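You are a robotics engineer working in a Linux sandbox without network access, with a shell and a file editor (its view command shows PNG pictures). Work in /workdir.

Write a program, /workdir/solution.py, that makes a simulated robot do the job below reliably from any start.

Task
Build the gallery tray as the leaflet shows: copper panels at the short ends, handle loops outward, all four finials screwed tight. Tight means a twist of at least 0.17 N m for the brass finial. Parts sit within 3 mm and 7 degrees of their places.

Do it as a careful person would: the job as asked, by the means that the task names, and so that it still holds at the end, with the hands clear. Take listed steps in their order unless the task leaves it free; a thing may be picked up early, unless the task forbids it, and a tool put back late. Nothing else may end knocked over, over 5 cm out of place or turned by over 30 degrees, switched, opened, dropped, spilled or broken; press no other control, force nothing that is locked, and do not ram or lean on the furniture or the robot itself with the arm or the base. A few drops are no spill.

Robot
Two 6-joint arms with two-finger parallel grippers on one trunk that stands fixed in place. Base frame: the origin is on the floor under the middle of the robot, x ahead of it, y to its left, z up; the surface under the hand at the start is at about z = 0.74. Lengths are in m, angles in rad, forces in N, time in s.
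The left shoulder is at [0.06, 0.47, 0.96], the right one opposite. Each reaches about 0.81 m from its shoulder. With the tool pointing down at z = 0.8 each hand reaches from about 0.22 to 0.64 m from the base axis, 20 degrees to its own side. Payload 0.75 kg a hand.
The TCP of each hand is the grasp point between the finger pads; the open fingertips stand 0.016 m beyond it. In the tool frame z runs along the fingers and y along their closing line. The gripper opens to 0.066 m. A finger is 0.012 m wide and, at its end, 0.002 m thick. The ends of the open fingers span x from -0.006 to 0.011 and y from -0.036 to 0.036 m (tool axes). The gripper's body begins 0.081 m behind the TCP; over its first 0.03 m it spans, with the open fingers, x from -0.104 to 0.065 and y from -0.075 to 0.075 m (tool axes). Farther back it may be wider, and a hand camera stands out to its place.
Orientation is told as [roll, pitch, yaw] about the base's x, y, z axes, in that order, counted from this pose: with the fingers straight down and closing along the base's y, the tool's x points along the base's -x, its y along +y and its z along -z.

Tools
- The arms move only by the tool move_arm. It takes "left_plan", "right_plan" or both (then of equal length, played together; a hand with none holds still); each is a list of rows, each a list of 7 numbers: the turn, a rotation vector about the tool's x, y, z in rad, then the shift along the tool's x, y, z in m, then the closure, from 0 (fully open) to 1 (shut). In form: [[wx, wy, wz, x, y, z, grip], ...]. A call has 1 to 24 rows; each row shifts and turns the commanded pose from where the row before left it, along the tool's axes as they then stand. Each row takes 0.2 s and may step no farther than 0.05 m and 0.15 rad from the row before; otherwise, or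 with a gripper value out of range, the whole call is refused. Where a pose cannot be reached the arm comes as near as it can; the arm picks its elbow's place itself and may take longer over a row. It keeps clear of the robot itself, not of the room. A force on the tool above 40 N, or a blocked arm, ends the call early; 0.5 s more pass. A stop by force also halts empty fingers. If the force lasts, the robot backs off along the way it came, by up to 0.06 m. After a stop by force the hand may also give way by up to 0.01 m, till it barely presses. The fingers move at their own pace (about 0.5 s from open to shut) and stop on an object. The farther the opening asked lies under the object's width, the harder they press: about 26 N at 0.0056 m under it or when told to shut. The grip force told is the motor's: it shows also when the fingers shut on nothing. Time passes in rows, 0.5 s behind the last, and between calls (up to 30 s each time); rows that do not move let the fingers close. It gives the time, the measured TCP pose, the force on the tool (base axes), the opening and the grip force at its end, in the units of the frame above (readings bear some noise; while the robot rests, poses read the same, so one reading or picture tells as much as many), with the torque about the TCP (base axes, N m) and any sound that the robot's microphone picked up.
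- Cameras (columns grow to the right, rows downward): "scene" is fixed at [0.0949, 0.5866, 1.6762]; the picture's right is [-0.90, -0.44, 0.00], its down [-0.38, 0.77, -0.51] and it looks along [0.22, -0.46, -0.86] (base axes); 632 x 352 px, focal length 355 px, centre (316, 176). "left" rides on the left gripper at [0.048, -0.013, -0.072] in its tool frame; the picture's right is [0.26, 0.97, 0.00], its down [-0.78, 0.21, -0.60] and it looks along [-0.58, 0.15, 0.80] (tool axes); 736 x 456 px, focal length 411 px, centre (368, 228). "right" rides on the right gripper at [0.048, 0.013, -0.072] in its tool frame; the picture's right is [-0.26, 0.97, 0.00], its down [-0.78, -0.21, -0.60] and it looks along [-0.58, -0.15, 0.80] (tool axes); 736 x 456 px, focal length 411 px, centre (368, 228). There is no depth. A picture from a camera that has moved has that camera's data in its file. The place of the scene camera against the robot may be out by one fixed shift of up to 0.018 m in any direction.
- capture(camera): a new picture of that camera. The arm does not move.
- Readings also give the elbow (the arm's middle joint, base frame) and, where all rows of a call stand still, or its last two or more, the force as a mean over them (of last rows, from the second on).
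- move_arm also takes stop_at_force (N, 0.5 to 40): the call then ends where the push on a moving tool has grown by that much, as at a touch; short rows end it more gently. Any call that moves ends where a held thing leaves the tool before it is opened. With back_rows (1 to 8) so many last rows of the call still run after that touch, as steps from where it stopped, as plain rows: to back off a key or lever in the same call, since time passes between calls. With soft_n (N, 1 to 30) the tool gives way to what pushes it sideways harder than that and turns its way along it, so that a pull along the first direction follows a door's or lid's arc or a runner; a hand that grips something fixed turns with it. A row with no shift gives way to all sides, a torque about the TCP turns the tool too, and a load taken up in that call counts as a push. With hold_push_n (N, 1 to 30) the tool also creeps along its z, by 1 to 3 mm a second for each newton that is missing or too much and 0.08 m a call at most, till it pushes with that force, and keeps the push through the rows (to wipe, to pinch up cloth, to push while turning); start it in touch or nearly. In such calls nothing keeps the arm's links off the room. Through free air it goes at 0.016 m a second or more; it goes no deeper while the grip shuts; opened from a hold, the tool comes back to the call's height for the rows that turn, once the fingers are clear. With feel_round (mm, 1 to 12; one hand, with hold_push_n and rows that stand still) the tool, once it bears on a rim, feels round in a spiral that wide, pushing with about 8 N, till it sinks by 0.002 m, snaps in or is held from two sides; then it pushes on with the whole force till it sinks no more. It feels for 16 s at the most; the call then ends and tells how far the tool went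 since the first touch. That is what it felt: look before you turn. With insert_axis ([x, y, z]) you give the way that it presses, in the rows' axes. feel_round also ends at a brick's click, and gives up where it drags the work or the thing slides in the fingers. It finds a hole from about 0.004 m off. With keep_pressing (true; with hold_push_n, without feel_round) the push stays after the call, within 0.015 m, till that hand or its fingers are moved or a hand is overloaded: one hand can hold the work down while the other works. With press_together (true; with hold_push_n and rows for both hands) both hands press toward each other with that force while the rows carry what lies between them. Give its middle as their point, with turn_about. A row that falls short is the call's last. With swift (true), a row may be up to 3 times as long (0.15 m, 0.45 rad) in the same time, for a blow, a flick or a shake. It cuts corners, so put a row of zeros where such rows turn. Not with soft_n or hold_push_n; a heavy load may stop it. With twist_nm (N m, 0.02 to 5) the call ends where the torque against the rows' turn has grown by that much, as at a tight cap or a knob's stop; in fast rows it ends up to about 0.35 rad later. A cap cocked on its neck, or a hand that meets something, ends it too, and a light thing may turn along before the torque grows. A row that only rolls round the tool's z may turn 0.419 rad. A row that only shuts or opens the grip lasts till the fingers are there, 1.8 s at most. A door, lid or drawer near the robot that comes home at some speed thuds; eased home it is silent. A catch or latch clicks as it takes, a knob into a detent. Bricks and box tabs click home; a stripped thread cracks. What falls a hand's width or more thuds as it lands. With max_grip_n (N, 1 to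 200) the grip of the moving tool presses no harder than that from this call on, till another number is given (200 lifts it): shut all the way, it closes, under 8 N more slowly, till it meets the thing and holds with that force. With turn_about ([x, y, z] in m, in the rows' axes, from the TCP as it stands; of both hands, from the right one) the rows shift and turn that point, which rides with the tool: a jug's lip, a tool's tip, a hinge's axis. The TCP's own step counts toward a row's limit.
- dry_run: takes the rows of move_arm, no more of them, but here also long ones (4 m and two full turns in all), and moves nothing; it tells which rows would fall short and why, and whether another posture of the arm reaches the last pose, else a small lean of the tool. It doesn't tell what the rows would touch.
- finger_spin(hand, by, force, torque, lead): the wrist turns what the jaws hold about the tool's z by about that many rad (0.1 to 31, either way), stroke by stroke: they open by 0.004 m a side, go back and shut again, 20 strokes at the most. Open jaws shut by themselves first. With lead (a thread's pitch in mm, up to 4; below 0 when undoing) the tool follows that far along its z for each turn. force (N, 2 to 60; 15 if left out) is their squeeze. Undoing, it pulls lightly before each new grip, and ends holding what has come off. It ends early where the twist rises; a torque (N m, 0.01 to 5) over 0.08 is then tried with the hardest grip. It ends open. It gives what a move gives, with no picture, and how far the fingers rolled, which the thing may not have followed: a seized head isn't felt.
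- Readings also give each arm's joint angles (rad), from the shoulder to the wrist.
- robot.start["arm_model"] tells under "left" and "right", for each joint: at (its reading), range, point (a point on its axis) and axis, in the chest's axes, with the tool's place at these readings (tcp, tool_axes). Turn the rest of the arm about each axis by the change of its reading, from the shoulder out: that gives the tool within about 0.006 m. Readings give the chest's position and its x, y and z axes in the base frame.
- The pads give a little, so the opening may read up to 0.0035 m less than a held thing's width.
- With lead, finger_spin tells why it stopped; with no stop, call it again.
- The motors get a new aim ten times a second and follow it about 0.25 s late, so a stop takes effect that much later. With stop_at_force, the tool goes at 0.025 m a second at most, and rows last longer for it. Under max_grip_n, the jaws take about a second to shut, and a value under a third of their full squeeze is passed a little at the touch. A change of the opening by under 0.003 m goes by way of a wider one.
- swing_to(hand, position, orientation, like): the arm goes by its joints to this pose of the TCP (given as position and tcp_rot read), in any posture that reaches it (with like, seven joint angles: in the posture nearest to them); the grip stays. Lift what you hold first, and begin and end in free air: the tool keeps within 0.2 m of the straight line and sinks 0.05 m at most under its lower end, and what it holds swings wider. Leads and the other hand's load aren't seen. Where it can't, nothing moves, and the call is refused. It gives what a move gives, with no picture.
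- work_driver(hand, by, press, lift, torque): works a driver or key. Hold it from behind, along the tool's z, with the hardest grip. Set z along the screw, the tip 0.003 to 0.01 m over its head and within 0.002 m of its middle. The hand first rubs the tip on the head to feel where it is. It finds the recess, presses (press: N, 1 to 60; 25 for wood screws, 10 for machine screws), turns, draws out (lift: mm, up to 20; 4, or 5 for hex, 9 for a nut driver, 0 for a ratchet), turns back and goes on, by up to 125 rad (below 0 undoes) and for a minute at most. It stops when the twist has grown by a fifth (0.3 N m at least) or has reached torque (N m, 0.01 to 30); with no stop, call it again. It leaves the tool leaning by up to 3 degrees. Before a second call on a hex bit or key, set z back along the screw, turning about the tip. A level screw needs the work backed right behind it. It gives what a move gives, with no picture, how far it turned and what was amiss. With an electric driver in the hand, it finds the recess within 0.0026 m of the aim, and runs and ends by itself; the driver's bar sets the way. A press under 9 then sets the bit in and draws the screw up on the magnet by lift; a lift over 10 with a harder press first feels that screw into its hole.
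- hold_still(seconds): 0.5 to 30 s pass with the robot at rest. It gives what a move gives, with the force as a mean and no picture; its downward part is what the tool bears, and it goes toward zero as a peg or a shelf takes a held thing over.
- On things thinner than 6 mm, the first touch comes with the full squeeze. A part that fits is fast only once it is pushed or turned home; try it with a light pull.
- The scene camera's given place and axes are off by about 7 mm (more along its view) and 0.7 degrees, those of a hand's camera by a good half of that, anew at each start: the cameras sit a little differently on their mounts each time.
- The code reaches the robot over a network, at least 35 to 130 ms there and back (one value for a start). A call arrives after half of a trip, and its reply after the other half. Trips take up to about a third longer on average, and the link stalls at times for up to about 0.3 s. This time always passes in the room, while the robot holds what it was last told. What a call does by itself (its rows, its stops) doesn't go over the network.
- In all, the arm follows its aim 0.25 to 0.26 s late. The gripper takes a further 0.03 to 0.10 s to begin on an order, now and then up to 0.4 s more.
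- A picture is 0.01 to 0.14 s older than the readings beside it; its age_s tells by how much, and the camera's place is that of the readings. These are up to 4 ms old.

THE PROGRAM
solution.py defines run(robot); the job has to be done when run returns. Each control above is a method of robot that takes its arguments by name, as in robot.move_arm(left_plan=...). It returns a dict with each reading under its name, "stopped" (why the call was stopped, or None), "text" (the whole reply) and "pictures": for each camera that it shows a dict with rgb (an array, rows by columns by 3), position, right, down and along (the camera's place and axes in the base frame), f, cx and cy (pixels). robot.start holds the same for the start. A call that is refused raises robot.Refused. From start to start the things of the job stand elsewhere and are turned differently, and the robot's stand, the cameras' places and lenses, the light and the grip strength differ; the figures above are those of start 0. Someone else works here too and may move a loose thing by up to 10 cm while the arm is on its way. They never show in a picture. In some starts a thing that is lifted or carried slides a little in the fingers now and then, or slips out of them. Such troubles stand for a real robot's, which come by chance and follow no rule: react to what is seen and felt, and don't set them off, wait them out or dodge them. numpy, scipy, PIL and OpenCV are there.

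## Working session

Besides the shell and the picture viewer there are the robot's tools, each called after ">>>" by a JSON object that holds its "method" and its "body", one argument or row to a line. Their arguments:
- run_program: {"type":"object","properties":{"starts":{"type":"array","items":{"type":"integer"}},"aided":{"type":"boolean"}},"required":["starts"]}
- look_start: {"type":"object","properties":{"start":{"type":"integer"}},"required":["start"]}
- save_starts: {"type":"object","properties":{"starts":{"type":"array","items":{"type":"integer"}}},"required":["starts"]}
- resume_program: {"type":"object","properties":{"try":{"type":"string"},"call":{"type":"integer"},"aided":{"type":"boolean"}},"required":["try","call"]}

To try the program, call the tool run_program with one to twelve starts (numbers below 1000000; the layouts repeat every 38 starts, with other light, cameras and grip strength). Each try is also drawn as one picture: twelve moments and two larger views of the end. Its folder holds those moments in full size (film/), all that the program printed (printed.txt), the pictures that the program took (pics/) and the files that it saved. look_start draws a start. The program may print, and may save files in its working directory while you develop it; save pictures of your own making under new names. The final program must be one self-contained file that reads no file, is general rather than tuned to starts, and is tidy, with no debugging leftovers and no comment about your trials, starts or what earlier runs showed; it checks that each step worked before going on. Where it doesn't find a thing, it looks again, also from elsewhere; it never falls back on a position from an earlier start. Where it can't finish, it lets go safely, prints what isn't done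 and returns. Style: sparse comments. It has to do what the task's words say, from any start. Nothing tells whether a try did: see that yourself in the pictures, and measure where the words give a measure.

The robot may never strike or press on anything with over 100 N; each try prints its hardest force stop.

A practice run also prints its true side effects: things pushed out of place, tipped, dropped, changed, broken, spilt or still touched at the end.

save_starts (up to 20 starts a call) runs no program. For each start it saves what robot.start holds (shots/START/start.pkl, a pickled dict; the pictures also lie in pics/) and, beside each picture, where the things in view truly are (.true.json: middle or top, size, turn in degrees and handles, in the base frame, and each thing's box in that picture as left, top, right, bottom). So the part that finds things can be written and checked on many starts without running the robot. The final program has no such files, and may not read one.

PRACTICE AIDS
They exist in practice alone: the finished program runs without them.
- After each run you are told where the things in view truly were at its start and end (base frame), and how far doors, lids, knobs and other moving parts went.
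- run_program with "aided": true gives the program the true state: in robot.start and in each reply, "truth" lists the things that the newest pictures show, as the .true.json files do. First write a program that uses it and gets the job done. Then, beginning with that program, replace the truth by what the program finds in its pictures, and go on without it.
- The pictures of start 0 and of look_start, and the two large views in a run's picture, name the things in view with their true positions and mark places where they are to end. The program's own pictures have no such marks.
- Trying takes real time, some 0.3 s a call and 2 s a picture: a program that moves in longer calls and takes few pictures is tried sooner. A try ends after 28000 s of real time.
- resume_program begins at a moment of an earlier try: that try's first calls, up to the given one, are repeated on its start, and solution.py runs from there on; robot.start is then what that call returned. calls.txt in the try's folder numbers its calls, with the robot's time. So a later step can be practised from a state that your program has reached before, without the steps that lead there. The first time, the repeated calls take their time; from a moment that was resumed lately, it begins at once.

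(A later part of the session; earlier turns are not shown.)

```bash
cd /workdir && cat src/25_shapes.py src/30_vision.py
```

```text
# ---------------------------------------------------------------- shapes
# They are drawn in mm. An edge sample is a row of: point, direction, the normals of the two faces that meet
# there, a radius if it is the outline of a round rod, and 1 if it is a painted line.

MM = 0.001
TABLE = 0.74
FLOOR = 0.010
X, Y, Z = np.eye(3)
CUBE = np.array(list(itertools.product((-1, 1), repeat=3)))
SQUARE = CUBE[::2] * [1, 1, 0]


def samples(points, along, faces, radius=0, line=0):
    out = np.zeros((len(points), 14))
    out[:, :3], out[:, 3:6], out[:, 6:9], out[:, 9:12], out[:, 12:] = points * MM, along, *faces, (radius * MM, line)
    return out


def segment(a, b, faces=(Z, Z), step=2.5, **kind):
    a, b = np.array(a, float), np.array(b, float)
    n = max(1, round(norm(b - a) / step))
    return samples(a + np.outer((np.arange(n) + 0.5) / n, b - a), (b - a) / norm(b - a), faces, **kind)


def ring(centre, r, faces=(0, 0), start=0, sweep=2 * PI, step=2.5, **kind):
    """A level circle; its faces are given by their normals' angles from the vertical."""
    n = max(4, round(sweep * r / step))
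    a = start + sweep * (np.arange(n) + 0.5) / n
    out = np.c_[np.cos(a), np.sin(a), 0 * a]
    normals = [out * np.sin(f * DEG) + Z * np.cos(f * DEG) for f in faces]
    return samples(np.add(centre, r * out), np.cross(Z, out), normals, **kind)


def rod(a, b, radius):
    return np.vstack([segment(a, b, (9 * Z, -9 * Z), radius=s * radius) for s in (1, -1)])


def moved(T, edges):
    turned = (edges[:, 3:12].reshape(-1, 3) @ T[:3, :3].T).reshape(-1, 9)
    return np.c_[apply(T, edges[:, :3]), turned, edges[:, 12:]]


def around(count, *edges):
    return np.vstack([moved(flat(0, 0, 0, 2 * PI * k / count), np.vstack(edges)) for k in range(count)])


def upside_down(height):
    return pose(rot_x(PI), (0, 0, height * MM))


def both_ways_up(height, *edges):
    return np.vstack([*edges, moved(upside_down(height), np.vstack(edges))])


def slab(a, b, low, high, step=2.5):
    top = around(2, segment((1 - a, b, high), (a - 1, b, high), (Z, Y), step),
                 segment((a, 1 - b, high), (a, b - 1, high), (Z, X), step / 2))
    upright = [segment((a, s * b, low + 1), (a, s * b, high - 1), (X, s * Y), step) for s in (1, -1)]
    return np.vstack([both_ways_up(low + high, top), around(2, *upright)])


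def box(a, b, low, high, x=0, y=0):
    """A box is a pose and its half sizes."""
    return shift(x * MM, y * MM, (low + high) / 2 * MM), np.array([a, b, (high - low) / 2]) * MM


def grid(xs, ys, zs):
    return np.array(list(itertools.product(xs, ys, zs))) * MM


class Shape:
    """Edges to fit, points that show its colour, boxes that it fills, and the poses in which it looks the same."""

    def __init__(self, name, colour, edges, marks, boxes, turns=2, height=None):
        self.name, self.colour, self.edges, self.marks, self.boxes = name, colour, edges, marks, boxes
        self.sharp_edges = edges[edges[:, 12] == 0]
        self.alike = [flat(0, 0, 0, 2 * PI * k / turns) for k in range(turns)]
        if height:
            self.alike += [S @ upside_down(height) for S in self.alike]
        self.corners = np.vstack([apply(T, CUBE * half) for T, half in boxes])
        self.middle = (self.corners.max(0) + self.corners.min(0)) / 2
        self.half = self.corners.max(0) - self.middle

    def solid(self, T):
        return [(T @ B, half) for B, half in self.boxes]

    def heights(self, T):
        z = apply(T, self.corners)[:, 2]
        return z.min(), z.max()

    def coloured(self, poses):
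        """Which marks show the colour. Steel does so only on top; its sides mirror the table."""
        up = poses[..., 2, :3] @ np.trunc((self.marks - self.middle) / self.half * 1.01).T
        return (up > up.max(-1, keepdims=True) - 0.01) | (self.colour != "steel")

    def marks_at(self, T):
        return self.marks[self.coloured(T)]


def post_shape():
    end = [segment((4.4, -3.5, 40), (4.4, 3.5, 40), step=1.5), segment((5.4, -2, 40), (5.4, 2, 40), step=2)]
    sides = [segment((10, 10, 2), (10, 10, 38), (X, Y), 4)]
    for s in (1, -1):
        end += [segment((9.4, s * 3, 40), (9.4, s * 9, 40), (Z, X), 1.5),
                segment((6, s * 2.7, 40), (9, s * 2.7, 40), step=1.5)]
        sides.append(segment((10, s * 2.1, 2), (10, s * 2.1, 38), (X, X), 5))
    edges = around(4, both_ways_up(40, *end), *sides)
    side = grid((-10, 10), (-6, 6), (4, 15, 25, 36))
    marks = np.vstack([grid((-7, -4.8, 4.8, 7), (-6.5, 6.5), (0, 40)), side, side[:, [1, 0, 2]]])
    return Shape("post", "steel", edges, marks, [box(10, 10, 0, 40)], 4, 40)


def panel_shape(metal):
    marks = np.vstack([grid(range(-52, 53, 13), [0], [36]), grid((-52, 52), [0], (4, 14, 25))])
    return Shape(metal + " panel", metal, slab(56, 1.5, 0, 39), marks, [box(56, 1.5, 0, 39)], 2, 39)


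def rail_shape():
    holes = [ring((x, 0, z), r, step=2) for x in (-125, 0, 125) for r, z in ((4.5, 9), (3.5, 8))]
    return Shape("rail", "wood", np.vstack([slab(137, 11, 0, 8.4, 6), both_ways_up(9, *holes)]),
                 grid(np.linspace(-133, 133, 12), (-7, 7), [9]), [box(137, 11, 0, 9)], 2, 9)


def handle_shape():
    loop = [rod((s * 35, 15, 12.3), (s * 34.5, 30, 15.5), 2.9) for s in (1, -1)]
    loop.append(rod((-18, 46.8, 19.3), (18, 46.8, 19.3), 2.9))
    holes = [ring((x, 0, 13), 3.6, step=1.2) for x in (-62.5, 62.5)]
    marks = np.vstack([grid(np.linspace(-70, 70, 6), (-8, 8), [13]), grid((-35, 35), (19, 24, 29), [14.5]),
                       grid(np.linspace(-18, 18, 6), [46.8], [19.3])])
    boxes = [box(74.5, 12, 9, 13), box(50, 10, 0, 9), box(33, 2.5, 17, 22, y=47)]
    boxes += [box(2.5, 16, 11, 20, x, 28) for x in (-35, 35)]
    return Shape("handle", "brass", np.vstack([slab(74.4, 11.8, 9.2, 13, 4), *loop, *holes]), marks, boxes, 1)


def finial_shape():
    knurl = around(16, segment((11.6, 0, 1), (11.6, 0, 11), (0.16 * X, 0.16 * X)))  # short normals: seen side on only
    onion = [segment((0, 0, z - 1), (0, 0, z + 1), (0.17 * n, -0.17 * n), 1, radius=s * r)
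             for z, r in ((17, 8.8), (19, 7.6), (21, 5.8), (23, 3.6), (25, 1.9)) for n in (X, Y) for s in (1, -1)]
    edges = np.vstack([ring((0, 0, 0), 11.4, (90, 180), step=1.5), ring((0, 0, 11.3), 11.8, (0, 90), step=1.5),
                       ring((0, 0, 16.8), 7.6, step=1.5, radius=1.5), ring((0, 0, 28), 0.9, step=0.7),
                       ring((0, 0, 0), 3, (180, 180), step=1.5), rod((0, 0, 1), (0, 0, 11), 11.9), knurl, *onion])
    marks = np.vstack([ring((0, 0, z), r, step=8)[:, :3] for z, r in ((2, 9.5), (11, 9.5), (24, 0.5))])
    return Shape("finial", "brass", edges, marks, [box(10, 10, 0, 12), box(7, 7, 12, 20), box(2, 2, 20, 28)], 12)


def tray_shape():
    line = {"line": 1, "step": 3}
    frame = around(2, segment((-108, 47, 0), (108, 47, 0), **line), segment((108, -47, 0), (108, 47, 0), **line))
    scales = [ring((53 + 8 * k, (j - (5 - k) / 2) * 13, 0), 6.4, start=-1.15, sweep=2.3, line=1, step=4)
              for k in range(6) for j in range(6 - k)]
    rim = around(2, segment((-127, 82.1, -0.2), (127, 82.1, -0.2)), segment((144.7, -64, -0.2), (144.7, 64, -0.2)),
                 *[ring((s * 126.7, 64.1, -0.2), 18, start=(1 - s) * PI / 4, sweep=PI / 2) for s in (1, -1)])
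    studs, boxes = [], [box(147, 84.5, -10, 0)]
    for x, y in STUDS:
        top = 65 if x else 47.5
        stud = np.vstack([around(4, segment((3.2, 3.2, 1), (3.2, 3.2, 37), (X, Y))),
                          rod((0, 0, 40), (0, 0, top - 2), 2.7)])
        studs.append(moved(shift(x * MM, y * MM), stud))
        boxes.append(box(2.8, 2.8, 0, top, x, y))
    inlay = np.vstack([frame, around(2, *scales)] + [ring((0, 0, 0), r, **line) for r in (47, 20, 16.9)])
    shape = Shape("tray", None, np.vstack([inlay, rim, *studs]), None, boxes)
    shape.inlay, shape.border = inlay, np.vstack([frame, rim[::2]])
    return shape


STUDS = [(x, y) for x in (-125, 0, 125) for y in (-62.5, 62.5)]
TRAY, POST, RAIL, HANDLE, FINIAL = tray_shape(), post_shape(), rail_shape(), handle_shape(), finial_shape()
PANELS = BRASS, COPPER = panel_shape("brass"), panel_shape("copper")

# Two convex pieces of a finger; y counts outward from its pad.
FINGER = [np.array(piece) * MM for piece in (
    [(8.5, 0, 16.5), (8.5, 2, 16.5), (-2, 0, 16.5), (-2, 2, 16.5), (15, 3, -27), (15, 20, -27), (-32, 5, -42),
     (-32, 24, -42), (5, 4, -55), (5, 26, -55), (-25, 4, -58)],
    [(x, y, z) for x, z, inner, outer in ((15, -27, 3, 20), (20.5, -35, 4.5, 24), (23.5, -43, 5, 27),
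                                          (23, -51, 5.5, 27), (19, -57, 5.5, 27), (8, -75, 6, 27), (-10, -75, 6, 27))
     for y in (inner, outer)])]


# ---------------------------------------------------------------- pictures

RANDOM = np.random.default_rng(0)


def camera_pose(data):
    U, _, V = np.linalg.svd(np.c_[data["right"], data["down"], data["along"]])
    return pose(U @ V, data["position"])


def in_boxes(points, boxes):
    """The points in the frame of each box, and the boxes' half sizes."""
    poses, halves = (np.array(column) for column in zip(*boxes))
    return (points - poses[:, None, :3, 3]) @ poses[:, :3, :3], halves[:, None]


class View:
    """What an arm's camera has before it at the joint readings q."""

    def __init__(self, arm, q):
        self.arm, self.q, self.gap = arm, q, arm.gap
        self.f, self.centre, self.size = arm.lens
        self.place()

    def place(self):
        self.tcp = self.arm.true_pose(self.q)
        self.camera = self.tcp @ self.arm.eye
        self.to_camera = inv(self.camera)

    def project(self, P):
        return P[..., :2] / np.maximum(P[..., 2:], 0.005) * self.f + self.centre

    def pixels(self, points):
        return self.project(apply(self.to_camera, points))

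    def at(self, image, uv):
        u, v = (np.clip(uv[..., i] + 0.5, 0, self.size[i] - 1).astype(int) for i in (0, 1))
        return image[v, u]

    def rays(self, uv):
        return np.c_[(uv - self.centre) / self.f, np.ones(len(uv))] @ self.camera[:3, :3].T

    @cached_property
    def clear(self):
        """Where the fingers leave the view free."""
        mask = np.pad(np.ones(self.size[::-1] - 2, np.uint8), 1)
        for side, piece in itertools.product((1, -1), FINGER):
            uv = self.pixels(apply(self.tcp, (piece + Y * self.gap / 2) * [1, side, 1]))
            cv2.fillConvexPoly(mask, cv2.convexHull(uv.astype(np.int32)), 0)
        return cv2.erode(mask, np.ones((7, 7), np.uint8)) > 0

    def shows(self, points):
        return self.at(self.clear, self.pixels(points))

    def covered(self, boxes):
        mask = np.zeros(self.size[::-1], np.uint8)
        for T, half in boxes:
            cv2.fillConvexPoly(mask, cv2.convexHull(self.pixels(apply(T, CUBE * half)).astype(np.int32)), 1)
        return cv2.dilate(mask, np.ones((5, 5), np.uint8)) > 0

    def hidden(self, points, boxes):
        if not boxes:
            return np.zeros(len(points), bool)
        local, half = in_boxes(np.vstack([points, self.camera[:3, 3]]), boxes)
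        ray = local[:, -1:] - local[:, :-1] + 1e-9
        ray /= norm(ray, axis=2, keepdims=True)
        middle, span = -local[:, :-1] / ray, (half - 0.0003) / np.abs(ray)
        enter, leave = (middle - span).max(2), (middle + span).min(2)
        return ((enter > 0) & (enter < leave)).any(0)


class Picture(View):
    def __init__(self, data, arm):
        super().__init__(arm, arm.q)
        self.rgb = np.asarray(data["rgb"])
        fingers = np.log(self.rgb[~self.clear][::40] + np.float32(6))
        arm.casts.append(np.median(fingers - fingers[:, 1:2], 0))  # being grey, they show the colour cast

    @property
    @lru_cache(6)
    def soft(self):
        return cv2.GaussianBlur(self.rgb.astype(np.float32), (0, 0), 0.7)

    @property
    @lru_cache(6)
    def colours(self):
        light = np.log(self.soft + 6) - np.median(self.arm.casts, 0)
        red, blue = (light[..., i] - light[..., 1] for i in (0, 2))
        grey = (np.abs(red - 0.02) < 0.09) & (np.abs(blue - 0.02) < 0.14) | (self.soft.min(2) > 225)
        glare = self.soft[..., :2].min(2) > 235
        copper = (blue < -0.14) & (red + 0.3 * blue > 0.15)
        return {"steel": grey & (self.soft[..., 1] > 45),
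                "paper": grey & (self.soft[..., 1] > 120),
                "wood": (red > 0.06) & (red + 1.2 * blue > 0.13) & (blue > -0.19),
                "brass": (blue < -0.29) & (red > -0.2) & ~copper | glare,
                "copper": copper | glare,
                "glare": glare,
                "white": cv2.erode(self.rgb.min(2), np.ones((5, 5), np.uint8)) > 150}

    def patches(self, colour):
        """Where a colour shows, less the wide grey areas and the tray's inlay, which pass for steel."""
        mask = self.colours[colour]
        if colour != "steel":
            return cv2.morphologyEx(mask.astype(np.uint8), cv2.MORPH_CLOSE, np.ones((5, 5))) > 0
        light = self.soft[..., 1]
        solid = cv2.morphologyEx(light, cv2.MORPH_OPEN, np.ones((6, 6)))
        grey = cv2.dilate((mask | (light < 50)).astype(np.uint8), np.ones((5, 5)))
        wide = cv2.morphologyEx(light * grey, cv2.MORPH_OPEN, np.ones((61, 61)))
        return mask & (solid > np.maximum(0.6 * light, 1.3 * wide))

    @property
    @lru_cache(6)
    def thin_edges(self):
        """Strength and doubled direction of each colour step, as a complex number."""
        gx, gy = (cv2.Sobel(self.soft, -1, i, 1 - i) for i in (1, 0))
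        doubled = ((gx + 1j * gy) ** 2).sum(2)
        thin = cv2.Canny(gx.astype(np.int16), gy.astype(np.int16), 14, 24, L2gradient=True) > 0
        return (doubled / (np.abs(doubled) + 50 ** 2) * (thin & self.clear)).astype(np.complex64)

    @lru_cache(6)
    def field(self, blur):
        both = cv2.GaussianBlur(np.dstack([self.thin_edges.real, self.thin_edges.imag]), (0, 0), blur) * blur * 2.5
        return both / np.maximum(1, np.hypot(both[..., :1], both[..., 1:])) ** 0.7

    def from_above(self, image, frame, half, cell):
        """The image laid on the frame's xy plane; rows run along y and columns along x."""
        K = np.array([[self.f, 0, self.centre[0]], [0, self.f, self.centre[1]], [0, 0, 1]])
        cells = np.array([[cell, 0, -half[0]], [0, cell, -half[1]], [0, 0, 1]])
        H = K @ (self.to_camera @ frame)[:3, [0, 1, 3]] @ cells
        w, h = (int(round(2 * v / cell)) + 1 for v in half)
        out = cv2.warpPerspective(image, H, (w, h), flags=cv2.INTER_LINEAR | cv2.WARP_INVERSE_MAP)
        out[H[2, 0] * np.arange(w) + H[2, 1] * np.arange(h)[:, None] + H[2, 2] < 0.02] = 0
        return out


# ---------------------------------------------------------------- fitting shapes to pictures

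def facing(pic, T, edges, boxes=()):
    """The edge samples that the camera could see on a shape at T, with rods moved out to their outlines."""
    view = apply(inv(T), pic.camera[:3, 3]) - edges[:, :3]
    aside = np.cross(edges[:, 3:6], view)
    edges = np.c_[edges[:, :3] + aside / norm(aside, axis=1)[:, None] * edges[:, 12:13], edges[:, 3:]]
    edges = edges[np.maximum(*[(edges[:, i:i + 3] * view).sum(1) for i in (6, 9)]) > 0.12 * norm(view, axis=1)]
    return edges[~pic.hidden(apply(T, edges[:, :3]), boxes)]


def nearest_edge(pic, uv, normal, radius, lines):
    """Signed pixels from each sample to the nearest bright line or colour step across it."""
    offsets = np.arange(-radius - 3, radius + 4)
    across = uv[:, None] + normal[:, None] * offsets[:, None]
    along = (normal[:, ::-1] * [1, -1])[:, None]
    P = sum(cv2.remap(pic.soft, (across + k * along).astype(np.float32), None, cv2.INTER_LINEAR,
                      borderMode=cv2.BORDER_REPLICATE) for k in (-1, 0, 1)) / 3
    grey, lines = P.min(2), lines[:, None] > 0
    s = np.where(lines, grey[:, 2:-2] - (grey[:, :-4] + grey[:, 4:]) / 2, norm(P[:, 3:-1] - P[:, 1:-3], axis=2))
    strong = np.where(lines, grey[:, 3:-3] - np.maximum(grey[:, :-6], grey[:, 6:]) > 12,
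                      s[:, 1:-1] > np.maximum(9, 0.25 * s.max(1, keepdims=True)))
    peak = strong & (s[:, 1:-1] >= s[:, :-2]) & (s[:, 1:-1] > s[:, 2:])
    d = offsets[3:-3] + (s[:, 2:] - s[:, :-2]) / 2 / np.maximum(2 * s[:, 1:-1] - s[:, 2:] - s[:, :-2], 1e-6)
    d = np.where(peak, d, 1e3)
    return d[np.arange(len(d)), np.abs(d).argmin(1)]


def edge_misses(pic, T, edges, radius, frame):
    """Pixel misses of the samples in view, and their rates under a twist of the shape about the frame."""
    C, F = pic.to_camera @ T, pic.to_camera @ frame
    edges = edges[pic.shows(apply(T, edges[:, :3]))]
    if not len(edges):
        return np.zeros(0), np.zeros((0, 6))
    P = apply(C, edges[:, :3])
    uv = pic.project(P)
    along = pic.project(P + 1e-4 * edges[:, 3:6] @ C[:3, :3].T) - uv
    normal = along[:, ::-1] * [1, -1] / (norm(along, axis=1)[:, None] + 1e-12)
    rate = np.c_[normal, -(normal * P[:, :2]).sum(1) / P[:, 2]] * pic.f / P[:, 2:] @ F[:3, :3]
    d = nearest_edge(pic, uv, normal, int(np.ceil(radius)), edges[:, 13])
    return d, np.c_[np.cross(apply(inv(F), P), rate), rate]


class Fit:
    """Least squares fit of each picture's edges from the pose T on; the spread bounds the twist about the frame."""

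    def __init__(self, edges, T, frame, spread, radii=(3, 2, 1.5, 1.5), x=np.zeros(6)):
        rest = inv(frame) @ T
        for radius in radii:
            now = frame @ twist(x)
            d, J = map(np.concatenate, zip(*[edge_misses(pic, now @ rest, edges[pic], radius, now) for pic in edges]))
            w = np.clip(1 - (d / radius) ** 2, 0, 1) ** 2
            self.information = J.T @ (J * w[:, None]) + np.diag(1 / spread ** 2)
            x = untwist(twist(x) @ twist(np.linalg.solve(self.information, J.T @ (w * d) - x / spread ** 2)))
        self.x, self.pose = x, frame @ twist(x) @ rest
        self.doubt = np.sqrt(np.diag(inv(self.information)))
        self.count = int((np.abs(d) < 0.8).sum())
        self.match = self.count / (len(d) + 3)
        self.surplus = self.count - len(d) / 3
        self.seen = len(d) / max(1, sum(map(len, edges.values())))


def edge_scores(pic, poses, edges, blur):
    """How well the picture's edges bear out each of many poses."""
    C = (pic.to_camera @ poses).astype(np.float32)
    edges = edges.astype(np.float32)
    turn = C[:, :3, :3].transpose(0, 2, 1)
    P, along = edges[:, :3] @ turn + C[:, None, :3, 3], edges[:, 3:6] @ turn
    eye = -(C[:, None, :3, 3] @ C[:, :3, :3])[:, 0]
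    front = np.maximum(*[eye @ n.T - (n * edges[:, :3]).sum(1) for n in (edges[:, 6:9], edges[:, 9:12])])
    front = front > 0.11 * norm(eye, axis=1)[:, None]
    du, dv = (along[..., i] * P[..., 2] - P[..., i] * along[..., 2] for i in (0, 1))
    uv = pic.project(P)
    found = pic.at(pic.field(blur), uv)
    agree = (found[..., 0] * (dv * dv - du * du) - 2 * found[..., 1] * du * dv) / (du * du + dv * dv + 1e-12)
    return (np.where(pic.at(pic.clear, uv), agree, 0.25) * front).sum(1) / (front.sum(1) + 1)


def mark_pixels(pic, poses, marks):
    C = (pic.to_camera @ poses).astype(np.float32)
    return pic.project(marks.astype(np.float32) @ C[:, :3, :3].transpose(0, 2, 1) + C[:, None, :3, 3])


def colour_scores(pic, poses, shape, marks):
    """The share of the marks in view that show the shape's colour, for each of many poses."""
    uv = mark_pixels(pic, poses, marks)
    clear = pic.at(pic.clear, uv)
    return (pic.at(pic.colours[shape.colour], uv) & clear).sum(1) / (clear.sum(1) + 0.7)


def search(pic, T, edges, frame, spread, blurs=(3, 3, 1.5, 1.5), count=300):
    """The twist about the frame that lays the edges best, by a narrowing random search."""
    edges, best = edges[RANDOM.permutation(len(edges))[:160]], np.zeros((1, 6))
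    for i, blur in enumerate(blurs):
        x = np.vstack([best, best[np.arange(count) % len(best)] + RANDOM.normal(size=(count, 6)) * spread * 0.42 ** i])
        scores = edge_scores(pic, frame @ twists(x) @ (inv(frame) @ T), edges, blur)
        best = x[np.argsort(0.004 * ((x / spread) ** 2).sum(1) - scores)[:5]]
    return best[0]


def refit(pic, T, edges, frame, spread):
    """A fit from T itself, unless a search round it finds a clearly better one."""
    edges = edges[pic.shows(apply(T, edges[:, :3]))]
    near = Fit({pic: edges}, T, frame, spread)
    if len(edges) < 15:
        return near
    far = Fit({pic: edges}, T, frame, spread, x=search(pic, T, edges, frame, spread))
    return far if far.count > 1.08 * near.count + 2 else near


def level_frame(shape, T):
    """An upright frame in the middle of a part, with x along its length."""
    axis = T[:3, np.argmax(shape.half * norm(T[:2, :3], axis=0))]
    return flat(*apply(T, shape.middle), np.arctan2(axis[1], axis[0]))


def locate(pic, shape, T, boxes, play=0.004, lengthwise=1):
    """Fits a resting part near T; None where the picture shows too little of it."""
    frame, boxes = level_frame(shape, T), list(boxes)
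    turn = 1e-5 if shape is FINIAL and T[2, 2] > 0.9 else min(0.4, play / shape.half.max())
    spread = np.array([1e-5, 1e-5, turn, play * lengthwise, play, 1e-6])
    edges = facing(pic, T, shape.edges, boxes + shape.solid(T))
    if len(edges) < 15:
        return None
    starts = T, frame @ twist(search(pic, T, edges, frame, spread)) @ inv(frame) @ T
    spread[5] = 0.0005
    near, far = (Fit({pic: facing(pic, S, shape.edges, boxes + shape.solid(S))}, S, level_frame(shape, S), spread)
                 for S in starts)
    fit = far if far.count > 1.04 * near.count + 2 else near
    marks = shape.marks_at(T)
    marks = marks[~pic.hidden(apply(fit.pose, marks), boxes)]
    fit.colour = colour_scores(pic, fit.pose[None], shape, marks)[0]
    return fit if fit.count > 20 else None


def blobs(pic, shape, mask, level):
    """The pixels of the mask, each with a weight that is 0 where its patch is too small or large for the shape."""
    mask = cv2.morphologyEx((mask & pic.clear).astype(np.uint8), cv2.MORPH_OPEN, np.ones((2, 2)))
    _, labels, stats, _ = cv2.connectedComponentsWithStats(mask)
    v, u = np.nonzero(mask)
    area, rays = stats[labels[v, u], 4], pic.rays(np.c_[u, v])
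    depth = (level - pic.camera[2, 3]) / np.minimum(rays[:, 2], -1e-3)
    return rays, (area > 12) * (area * (depth / pic.f) ** 2 < 8 * shape.half.max() ** 2) * (depth < 0.5) / np.sqrt(area)


def colour_guesses(pic, shape, mask, poses):
    """Spins the poses at random and slides each till one of its marks is on a pixel of the mask."""
    rays, weight = blobs(pic, shape, mask, poses[:, 2, 3].mean())
    if not weight.any():
        return poses[:0]
    rays = rays[RANDOM.choice(len(rays), len(poses), p=weight / weight.sum())]
    poses = twists(RANDOM.uniform(0, 2 * PI, (len(poses), 1)) * np.eye(6)[2]) @ poses
    chances = shape.coloured(poses) * RANDOM.random((len(poses), len(shape.marks)))
    marks = (poses[:, :3, :3] @ shape.marks[chances.argmax(1), :, None])[..., 0] + poses[:, :3, 3]
    poses[:, :3, 3] += pic.camera[:3, 3] + rays * (marks[:, 2:] - pic.camera[2, 3]) / rays[:, 2:] - marks
    return poses


def detect(pic, shape, mask, rest, boxes, allowed):
    """All parts of a shape that rest, as in the pose rest, where allowed(middles) lets them."""
    poses = np.tile(rest, (4000 if shape.half.max() < 0.03 else 30000, 1, 1))
    poses = colour_guesses(pic, shape, mask, poses)
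    poses = poses[allowed(poses[:, :3] @ np.r_[shape.middle, 1])]
    scores = colour_scores(pic, poses, shape, shape.marks_at(rest))
    order = np.argsort(-scores)[:min(1500, (scores > 0.6).sum())]
    scores = scores[order] + edge_scores(pic, poses[order], RANDOM.permutation(shape.sharp_edges)[:120], 3)
    poses, found = poses[order][np.argsort(-scores)][:(scores > 0.9).sum()], []
    for _ in range(12):
        if not len(poses):
            break
        fit = locate(pic, shape, poses[0], boxes, 0.003, 1 + shape.half.max() / 0.04)
        middles = poses[:, :3] @ np.r_[shape.middle, 1]
        keep = norm(middles - middles[0], axis=1) > 0.008
        good = fit and fit.match > 0.5 and fit.colour > 0.6
        if good and not any(overlap(shape, fit.pose, other.pose) for other in found):
            found.append(fit)
            keep &= (np.abs(apply(inv(fit.pose), middles) - shape.middle) > 1.5 * shape.half + 0.008).any(1)
        poses = poses[keep]
    return found


def overlap(shape, A, B):
    return (np.abs(apply(inv(A) @ B, shape.middle) - shape.middle) < 1.2 * shape.half + 0.008).all()


def find_tumbled(shape, rests, leaning, hints, boxes):
    """The best fit to several pictures of a part that lies as in one of the rests, or leans from there; or None.

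    The hints tell for each picture where it shows the part's colour.
    """
    edges, centre = RANDOM.permutation(shape.sharp_edges)[:120], shift(*shape.middle)
    levers = np.hypot(np.roll(shape.half, 1), np.roll(shape.half, 2))
    spread = np.r_[np.minimum(1 / levers, 45), np.maximum(shape.half / 0.03, 1)] * MM
    poses = RANDOM.choice(rests, 10000)
    # Each round: how many poses stay in the race, how far they are shaken, and how blurred the pictures are.
    rounds = [(120, 4, 3), (80, 3, 3), (60, 3, 3), (40, 2, 1.5), (24, 1.5, 1.5), (12, 1, 1.5), (12, 0.6, 1.5)]
    if leaning:
        rounds = [(250, 12, 12), (200, 10, 12), (160, 8, 6), (120, 6, 6)] * (shape not in (POST, FINIAL)) + rounds
        poses = twists(RANDOM.normal(size=(len(poses), 6)) * 0.45) @ poses
        lowest = (poses[:, 2:3, :3] @ shape.corners.T).min(2)
        poses[:, :3, 3] = Z * (TABLE + RANDOM.exponential(0.02, lowest.shape) - lowest)
    else:
        spread *= np.maximum(0.01, np.r_[rests[0][2, :3] ** 2, 1 - rests[0][2, :3] ** 2])

    def colour(poses, blur):
        shown = shape.coloured(poses)
        found = sum(pic.at(cv2.GaussianBlur(hint, (0, 0), blur), mark_pixels(pic, poses, shape.marks))
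                    for pic, hint in hints.items())
        return (found * shown).sum(1) / shown.sum(1) / len(hints)

    def score(poses, blur):
        return colour(poses, blur / 2) + sum(edge_scores(pic, poses, edges, blur) for pic in hints) / len(hints)

    poses = np.concatenate([colour_guesses(pic, shape, hint > 0.9, poses) for pic, hint in hints.items()])
    if not len(poses):
        return None
    poses = poses[np.argsort(0.2 * RANDOM.random(len(poses)) - colour(poses, 1.5))[:4000]]
    scores = score(poses, rounds[0][2])
    for keep, step, blur in rounds:
        steps = RANDOM.normal(size=(3000 // keep, 6)) * spread * np.linspace(0, step, 3000 // keep)[:, None]
        tries = poses[np.argsort(-scores)[:keep], None] @ (centre @ twists(steps) @ inv(centre))
        scores = score(tries.reshape(-1, 4, 4), blur).reshape(keep, -1)
        poses, scores = tries[np.arange(keep), scores.argmax(1)], scores.max(1)
    fits = [Fit({pic: facing(pic, T, shape.edges, boxes + shape.solid(T)) for pic in hints}, T, T @ centre, 3 * spread)
            for T in poses if shape.heights(T)[0] > TABLE - 0.005]
    for fit in fits:
        fit.worth = fit.surplus * colour(fit.pose[None], 0.7)[0] * (1 if leaning else 1.15)
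        if shape in PANELS:
            fit.worth *= np.clip((max(match_flowers(pic, fit.pose, 0)[0] for pic in hints) - 0.11) / 0.15, 0, 2)
    return max(fits, key=lambda fit: fit.worth, default=None)


def without_mean(image, weight):
    blurred, share = (cv2.GaussianBlur(v, (0, 0), 12) for v in (image * weight, weight))
    return (image - blurred / (share + 1e-3)) * weight


@cache
def flower_pattern():
    """The openings in a panel's face, in cells of 0.4 mm."""
    x, z = np.meshgrid(np.arange(-165, 166) * 0.4, np.arange(-70, 71) * 0.4)
    w = x % 25 - 12.5 + 1j * z
    w = np.abs(w) * np.exp(1j * (np.angle(w) % (PI / 4) - PI / 8))
    petals = ((np.hypot((w.real - 7.9) / 3.9, w.imag / 2.1) < 1) & (np.abs(x) < 50)).astype(np.float32)
    return without_mean(cv2.GaussianBlur(petals, (0, 0), 1), np.ones_like(petals))


def match_flowers(pic, T, turn):
    """Slides and turns a panel in its own plane till its flowers match: the score, the pose, and a point in view."""
    side = np.sign(apply(inv(T), pic.camera[:3, 3])[1])
    face, half, cell = T @ pose(rot_x(-PI / 2), (0, 0.0015 * side, 0.0195)), np.array([0.066, 0.028]), 0.0004
    light = pic.from_above(np.log(pic.soft + 15), face, half, cell)
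    clear = cv2.erode(pic.from_above(pic.clear.astype(np.float32), face, half, cell), np.ones((5, 5))) > 0.99
    if clear[35:105].sum() < 500:
        return 0, T, T[:3, 3]
    change = norm(light - np.median(light[35:105][clear[35:105]], 0), axis=2)
    seen = without_mean(change / (change + 0.25), clear.astype(np.float32))
    pivot, pattern, found = np.array([np.median(np.nonzero(clear)[1]), 70]), flower_pattern(), []
    about = face @ shift(*pivot * cell - half)
    for a in np.arange(-turn, turn + 0.001, 0.015):
        turned = cv2.warpAffine(pattern, cv2.getRotationMatrix2D(pivot, -a / DEG, 1), pattern.shape[::-1])
        _, score, _, where = cv2.minMaxLoc(cv2.matchTemplate(np.pad(seen, 28), turned, cv2.TM_CCORR))
        found.append((score * (1 - 0.5 * min(abs(a), 0.05)), flat(*np.subtract(where, 28) * cell, 0, a)))
    score, step = max(found, key=first)
    return score / norm(seen) / max(5, norm(pattern * clear)), about @ step @ inv(about) @ T, about[:3, 3]
```

```bash
cd /workdir && cat src/45_scene.py; bash tmp/lg.sh 030_start1160 790 1000 'ease|drag|tray|guess' | cut -c1-220 | head -40
```

```text
# ---------------------------------------------------------------- what stands where

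def spot(x, y, z, yaw=0):
    return flat(x * MM, y * MM, z * MM, yaw * DEG)


# The places in the tray's frame, in the leaflet's order.
SLOTS = {POST: [spot(x, y, 0) for x, y in STUDS],
         BRASS: [spot(x, y, 0) for x in (-62.5, 62.5) for y in (-62.5, 62.5)],
         COPPER: [spot(x, 0, 0, 90) for x in (-125, 125)],
         RAIL: [spot(0, y, 40) for y in (-62.5, 62.5)],
         HANDLE: [spot(125 * s, 0, 40, -90 * s) for s in (1, -1)],
         FINIAL: [spot(x, y, 53) for x, y in STUDS if x]}
IN_RACK = shift(z=TABLE + 0.012)
LYING = pose(rot_x(PI / 2), (0, 0, 0.0015))
RESTS = {POST: [shift(), pose(rot_y(PI / 2), (0, 0, 0.01))], BRASS: [shift(), LYING], COPPER: [shift(), LYING],
         RAIL: [shift()], HANDLE: [shift()],
         FINIAL: [shift(), pose(rot_y(PI / 2), (0, 0, 0.012)), pose(rot_y(118 * DEG), (0, 0, 0.016))]}
PLATFORM = [box(300, 700, 0, 836, -120), box(100, 100, 0, 870, 65, 470), box(100, 100, 0, 870, 65, -470)]
PLATFORM_LIP = box(300, 700, 776, 836, -120)
TRAY_RIM = [side for s in (1, -1) for side in (box(147, 3, -10, 0, y=83 * s), box(3, 84, -10, 0, x=146 * s))]
TABLE_TOP = box(1000, 1000, 0, TABLE / MM)


def leaflet_box(T, width=210):
    return T @ pose(rot_y(30 * DEG)) @ shift(0.1, 0, 0.15), np.array([100, width, 150]) * MM


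def find_leaflet(pics, tray):
    """The middle of the leaflet's lower edge: behind it the pictures show paper, before it none."""
    cell, half, middle = 0.005, np.array([0.2, 0.55]), tray[:2, 3] + [0.3, 0]
    paper, seen = (sum(pic.from_above((pic.clear & (pic.colours["paper"] | all_)).astype(np.float32),
                                      shift(*middle, TABLE), half, cell) for pic in pics) for all_ in (False, True))
    share = (paper - 0.4 * seen) / (seen + 0.3)
    cells, found = grid(range(-260, 261, 5), range(-260, 261, 5), [0])[:, [1, 0, 2]], []
    for yaw in np.arange(-40, 41, 2) * DEG:
        x, y, _ = (cells @ rot_z(yaw)).T.reshape(3, 105, 105)
        stamp = (np.abs(x) < 0.025) * (np.abs(y) < 0.245) * np.where((x > 0) & (np.abs(y) < 0.21), 1.0, -1.0)
        _, score, _, where = cv2.minMaxLoc(cv2.filter2D(share, -1, stamp, borderType=cv2.BORDER_CONSTANT))
        T = flat(*(middle - half + np.array(where) * cell), TABLE, yaw)
        found.append((score / np.abs(stamp).sum() - 0.1 * abs(yaw), T))
    score, T = max(found, key=first)
    return T if score > 0.17 else None


def clearance(points, radii, boxes):
    """The smallest gap between some balls and some boxes, up to 3 cm."""
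    if not boxes:
        return 0.03
    middle = (points.max(0) + points.min(0)) / 2
    local, half = in_boxes(middle[None], boxes)
    extent = (norm(points - middle, axis=1) + radii).max()
    near = norm(np.maximum(np.abs(local) - half, 0), axis=2)[:, 0] < extent + 0.03
    if not near.any():
        return 0.03
    local, half = in_boxes(points, list(itertools.compress(boxes, near)))
    return min(0.03, (norm(np.maximum(np.abs(local) - half, 0), axis=2) - radii).min())


def support(pics, things):
    """How well all pictures agree that these things, each a shape and a pose, are there."""
    scores, weights = np.zeros(len(things)), np.full(len(things), 0.3)
    for pic, (i, (shape, T)) in itertools.product(pics, enumerate(things)):
        marks = shape.marks_at(T)
        seen = pic.shows(apply(T, marks)).mean() ** 2 * min(1, 0.3 / apart(pic.camera, T)) ** 2
        if seen > 0.1:
            colour = colour_scores(pic, T[None], shape, marks)[0]
            scores[i] += seen * colour * (colour + edge_scores(pic, T[None], shape.sharp_edges, 1.5)[0])
            weights[i] += seen
    return scores / weights


class Part:
    def __init__(self, shape, T):
        self.shape, self.pose, self.slot, self.tight = shape, T, None, False

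    @property
    def middle(self):
        return apply(self.pose, self.shape.middle)


def solids(parts):
    return [b for part in parts for b in part.shape.solid(part.pose)]


class Scene:
    def __init__(self, tray):
        self.tray, self.parts, self.rack, self.leads = tray, [], [], []
        self.footing = apply(tray, TRAY.corners)
        self.leaflet = leaflet_box(shift(tray[0, 3] + 0.18, 0, TABLE), 700)

    def boxes(self, *without):
        parts = solids(part for part in self.parts if part not in without)
        return [self.leaflet] + self.rack + parts + (TRAY not in without) * TRAY.solid(self.tray)

    def screens(self):
        return PLATFORM[1:] + [PLATFORM_LIP, self.leaflet]

    def loose(self, *shapes):
        return [part for part in self.parts if part.shape in shapes and part.slot is None]

    def missing(self, shape):
        return len(SLOTS[shape]) - sum(part.shape is shape for part in self.parts)

    def short_of(self, shape):
        return self.missing(shape) and not self.loose(shape)

    def lose(self, part):
        """Strikes off a part; where it was is a lead for the search."""
        if part in self.parts:
            self.parts.remove(part)
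            self.leads.append(part.middle)

    def open_slots(self, shape):
        return [S for S in SLOTS[shape] if not any(part.slot is S for part in self.parts)]

    def slack_finials(self):
        return [part for part in self.parts if part.shape is FINIAL and part.slot is not None and not part.tight]

    def work_left(self, shape):
        return len(self.open_slots(shape)) + len(self.slack_finials()) * (shape is FINIAL)

    def seat_of(self, shape, T):
        """The open slot that a part at T sits in, if any. A finial may still stand on top of its thread."""
        for S, turn in itertools.product(self.open_slots(shape), shape.alike):
            off = inv(self.tray @ S) @ T @ turn
            miss = apply(off, shape.middle) - shape.middle
            if shape is FINIAL:
                miss[2] -= np.clip(miss[2], 0, 0.008)
            if norm(miss) < 0.0035 and angle(off, np.eye(3)) < (0.4 if shape is FINIAL else 0.003 / shape.half[0]):
                return S
        return None

    def neighbours(self, part, T, reach):
        """The other loose parts that are within reach of the part at T."""
        outline = apply(T, part.shape.edges[:, :3])
        return [other for other in self.loose(*SLOTS)
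                if other is not part and clearance(outline, 0, solids([other])) < reach]

    def over_tray(self, points):
        return (np.abs(apply(inv(self.tray), points)[..., :2]) < TRAY.half[:2]).all(-1)

    def on_table(self, points):
        """Whether the points lie among the places where things have stood."""
        hull = cv2.convexHull((self.footing[:, :2] / MM).astype(np.float32))
        return all(cv2.pointPolygonTest(hull, (p[:2] / MM).tolist(), True) > -10 for p in points)

    def riders(self):
        return [part for part in self.parts if self.over_tray(part.middle)]

    def anchored(self, T):
        """A function that gives the pose T; if that is over the tray, it moves along with it."""
        seat, on_tray = inv(self.tray) @ T, self.over_tray(T[:3, 3])
        return lambda: self.tray @ seat if on_tray else T

    def move_tray(self, T):
        for part in self.riders():
            part.pose = T @ inv(self.tray) @ part.pose
        self.tray = T

    def gather(self, pics, sightings):
        """Adds the missing parts from sightings (shape, fit), the best borne out first."""
        things = [(shape, fit.pose) for shape, fit in sightings]
        scores = support(pics, things) + [fit.match * fit.seen / 2 for _, fit in sightings]
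        for score, (shape, T) in sorted(zip(scores, things), key=first, reverse=True):
            inside = apply(T, np.vstack([shape.marks, shape.edges[::4, :3]]))
            if score > 0.7 and self.missing(shape) and clearance(inside, 0, solids(self.parts)) > 0.001:
                self.parts.append(Part(shape, T))
                self.footing = np.vstack([self.footing, apply(T, shape.corners)])
                self.parts[-1].score = score  # DEV

    def sight(self, pic, shape):
        """The parts of a shape that a picture shows laid out ready."""
        def allowed(middles):
            return ~self.over_tray(middles) & ~pic.hidden(middles, [self.leaflet])

        rest = IN_RACK if shape in PANELS else shift(z=TABLE)
        return [(shape, fit) for fit in detect(pic, shape, self.hint(pic, shape) > 0.45, rest, self.boxes(), allowed)]

    def rests(self, shape):
        """For each side that a part can rest on, its poses on the table, the tray, the rack and what is built."""
        tops = {POST: 0.04, RAIL: 0.049, HANDLE: 0.053}
        built = {FLOOR + tops.get(part.shape, 0) for part in self.parts if part.slot is not None}
        on_rack = [0.012 if shape in PANELS and T[2, 2] > 0.9 else 0.022 for T in RESTS[shape]]
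        return [[shift(z=TABLE + z) @ T for z in (0, rack, *built | {0, FLOOR})]
                for T, rack in zip(RESTS[shape], on_rack)]

    def hint(self, pic, shape):
        """1 where the picture shows the shape's colour and nothing known explains it, 0.4 where it cannot tell."""
        fittings = TRAY.solid(self.tray)[1:] + [(self.tray @ B, half) for B, half in TRAY_RIM]
        known = [self.leaflet] + fittings * (shape.colour == "brass")
        alike = solids(part for part in self.parts if part.shape.colour == shape.colour)
        unsure = pic.covered(known + alike) | ~pic.clear
        blocked = unsure | pic.covered(solids(self.parts))
        shown = 1 - 0.5 * pic.colours["glare"] * (shape.colour != "steel")
        return np.where(pic.patches(shape.colour) & ~unsure, shown, 0.4 * blocked).astype(np.float32)

    def can_rest(self, shape, T):
        """Whether a part at T would touch something without being inside it."""
        boxes, outline = self.boxes() + [TABLE_TOP], apply(T, np.vstack([shape.corners, shape.edges[:, :3]]))
        return self.seat_of(shape, T) is not None or (
            clearance(apply(T, [shape.middle]) + 0.003 * Z, 0, boxes) > 0.0015 and clearance(outline, 0, boxes) < 0.01)

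    def best_guess(self, shape, pics):
        """The best fit to the pictures of a part that is not yet known, however it lies; or None."""
        hints = {pic: self.hint(pic, shape) for pic in pics}
        fits = [find_tumbled(shape, rests, leaning, hints, self.boxes() + [PLATFORM_LIP])
                for rests in self.rests(shape) for leaning in (False, True)]
        fits = [fit for fit in fits if fit and self.can_rest(shape, fit.pose)]
        return max(fits, key=lambda fit: fit.worth, default=None)

    def recover(self, shape, T):
        """Adds a part that has turned up at T."""
        part = Part(shape, T)
        part.slot = self.seat_of(shape, T)
        if part.slot is not None:
            part.pose = self.tray @ part.slot
        self.parts.append(part)

    def find_rack(self):
        poses = [part.pose for part in self.loose(*PANELS)]
        for T in poses[:1]:
            x, y, _ = apply(inv(T), [P[:3, 3] for P in poses]).T / MM
            B, half = box(36, np.ptp(y) / 2 + 20, -12, 10, x.mean(), y.mean())
            self.rack = [(T @ B, half)]
[791 1234s p194] part 75 0.647 0.535 [-0 -0 0.2 -0.1 -0.1 0.2]
[793 1236s p194] at grasp [11.4 2.5 -1.2 1 -3.4 1.2] [-0.5 0 0.8]
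[794 1237s p194] gap 23.8 [-6.4 -0.7 3.2 -0.7 2.5 -1.6]
[796 1241s p194] reply move_arm {'heard': 'thud'}
[797 1242s p194] DEVDROP handle [405.5 -273.5 868.2]
[797 1242s p194] TROUBLE dev drop
[801 1248s p195] INSPECT [382.7 -316.9 760]
[808 1263s p198] no handle 13.5 0.591 [339.3 66.6 751.1] [0 0 10]
[810 1269s p199] INSPECT [432.9 -280.7 760]
[817 1283s p202] part 51 0.481 0.963 [0 0 0 -1 0.8 0]
[817 1283s p202] no handle 13.8 0.378 [433.4 -280.1 756.9] [0.7 1.4 9.9]
[821 1292s p204] INSPECT [408.4 -105.1 760]
[829 1312s p207] no handle 13.7 0.425 [487.3 -72.5 751] [0 0 10]
[837 1328s p211] INSPECT [308.9 -82.1 760]
[845 1347s p214] doubtful handle 19.9 [491 -3.2 751.1]
[854 1373s p217] found handle 83.9 0.679 [406.2 -142 802.2] [0 0.5 10]
[854 1373s p217] MOVE handle 17.7 right [406.2 -142 802.2] SLIDE [0 -0 -10] [-3 -19.1 27.6] [-2.4 -39.9 0]
[857 1386s p218] part 101 0.678 0.793 [0 0.1 2.9 -0.2 0 -0]
[863 1393s p218] pressed [-1 0.8 -0.4] [0.2 1.2 1.5]
[864 1395s p218] slid [-5.3 -32.6 2.8] [3.1 3.5 2.4]
[868 1401s p219] INSPECT [401.7 -175.3 760]
[876 1419s p222] no handle 4.98 0.379 [485.1 -18.4 761] [0 0 10]
[880 1428s p224] INSPECT [441.9 137.1 760]
[889 1452s p227] no handle 6.64 0.403 [461.9 51.7 804] [0.8 7.9 6]
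[898 1471s p231] INSPECT [320.6 -18.2 760]
[907 1494s p234] doubtful handle 24.9 [487.1 -72.2 751.1]
[916 1520s p237] found handle 80.3 0.642 [406.2 -142.4 801] [0 0 10]
[916 1520s p237] MOVE handle 17.8 right [406.2 -142.4 801] SLIDE [0 -0 -10] [-3 -23.8 24.2] [-2.4 -39.9 0]
[918 1529s p238] part 103 0.769 0.705 [0 -0 1.6 -0.3 -0.1 -0.1]
[924 1536s p238] pressed [-0.8 -0.7 -1.6] [-0.4 -0.9 0.6]
[925 1538s p238] slid [-10.4 -19.1 5.8] [6.9 13.7 -1.5]
[929 1545s p239] INSPECT [396.8 -160.5 760]
[937 1564s p242] found handle 57.7 0.62 [403.7 -112.6 801.1] [0 0 10]
[937 1564s p242] MOVE handle 17.8 right [403.7 -112.6 801.1] SLIDE [-0 0 -10] [3 19.8 24.2] [-3.2 -39.9 0]
[939 1573s p243] part 108 0.701 0.607 [-0 0 1.8 0.2 0 -0.1]
[945 1579s p243] pressed [-1.1 0.1 -0.1] [1.2 0.7 1.8]
[946 1582s p243] slid [-11.7 -18.2 5.8] [5.9 14.9 -2.2]
[950 1589s p244] INSPECT [392.7 -130.8 760]
[958 1607s p247] no handle 3.28 0.355 [487.7 3.1 751] [0 0 10]
[962 1616s p249] INSPECT [452.3 172.7 760]
```

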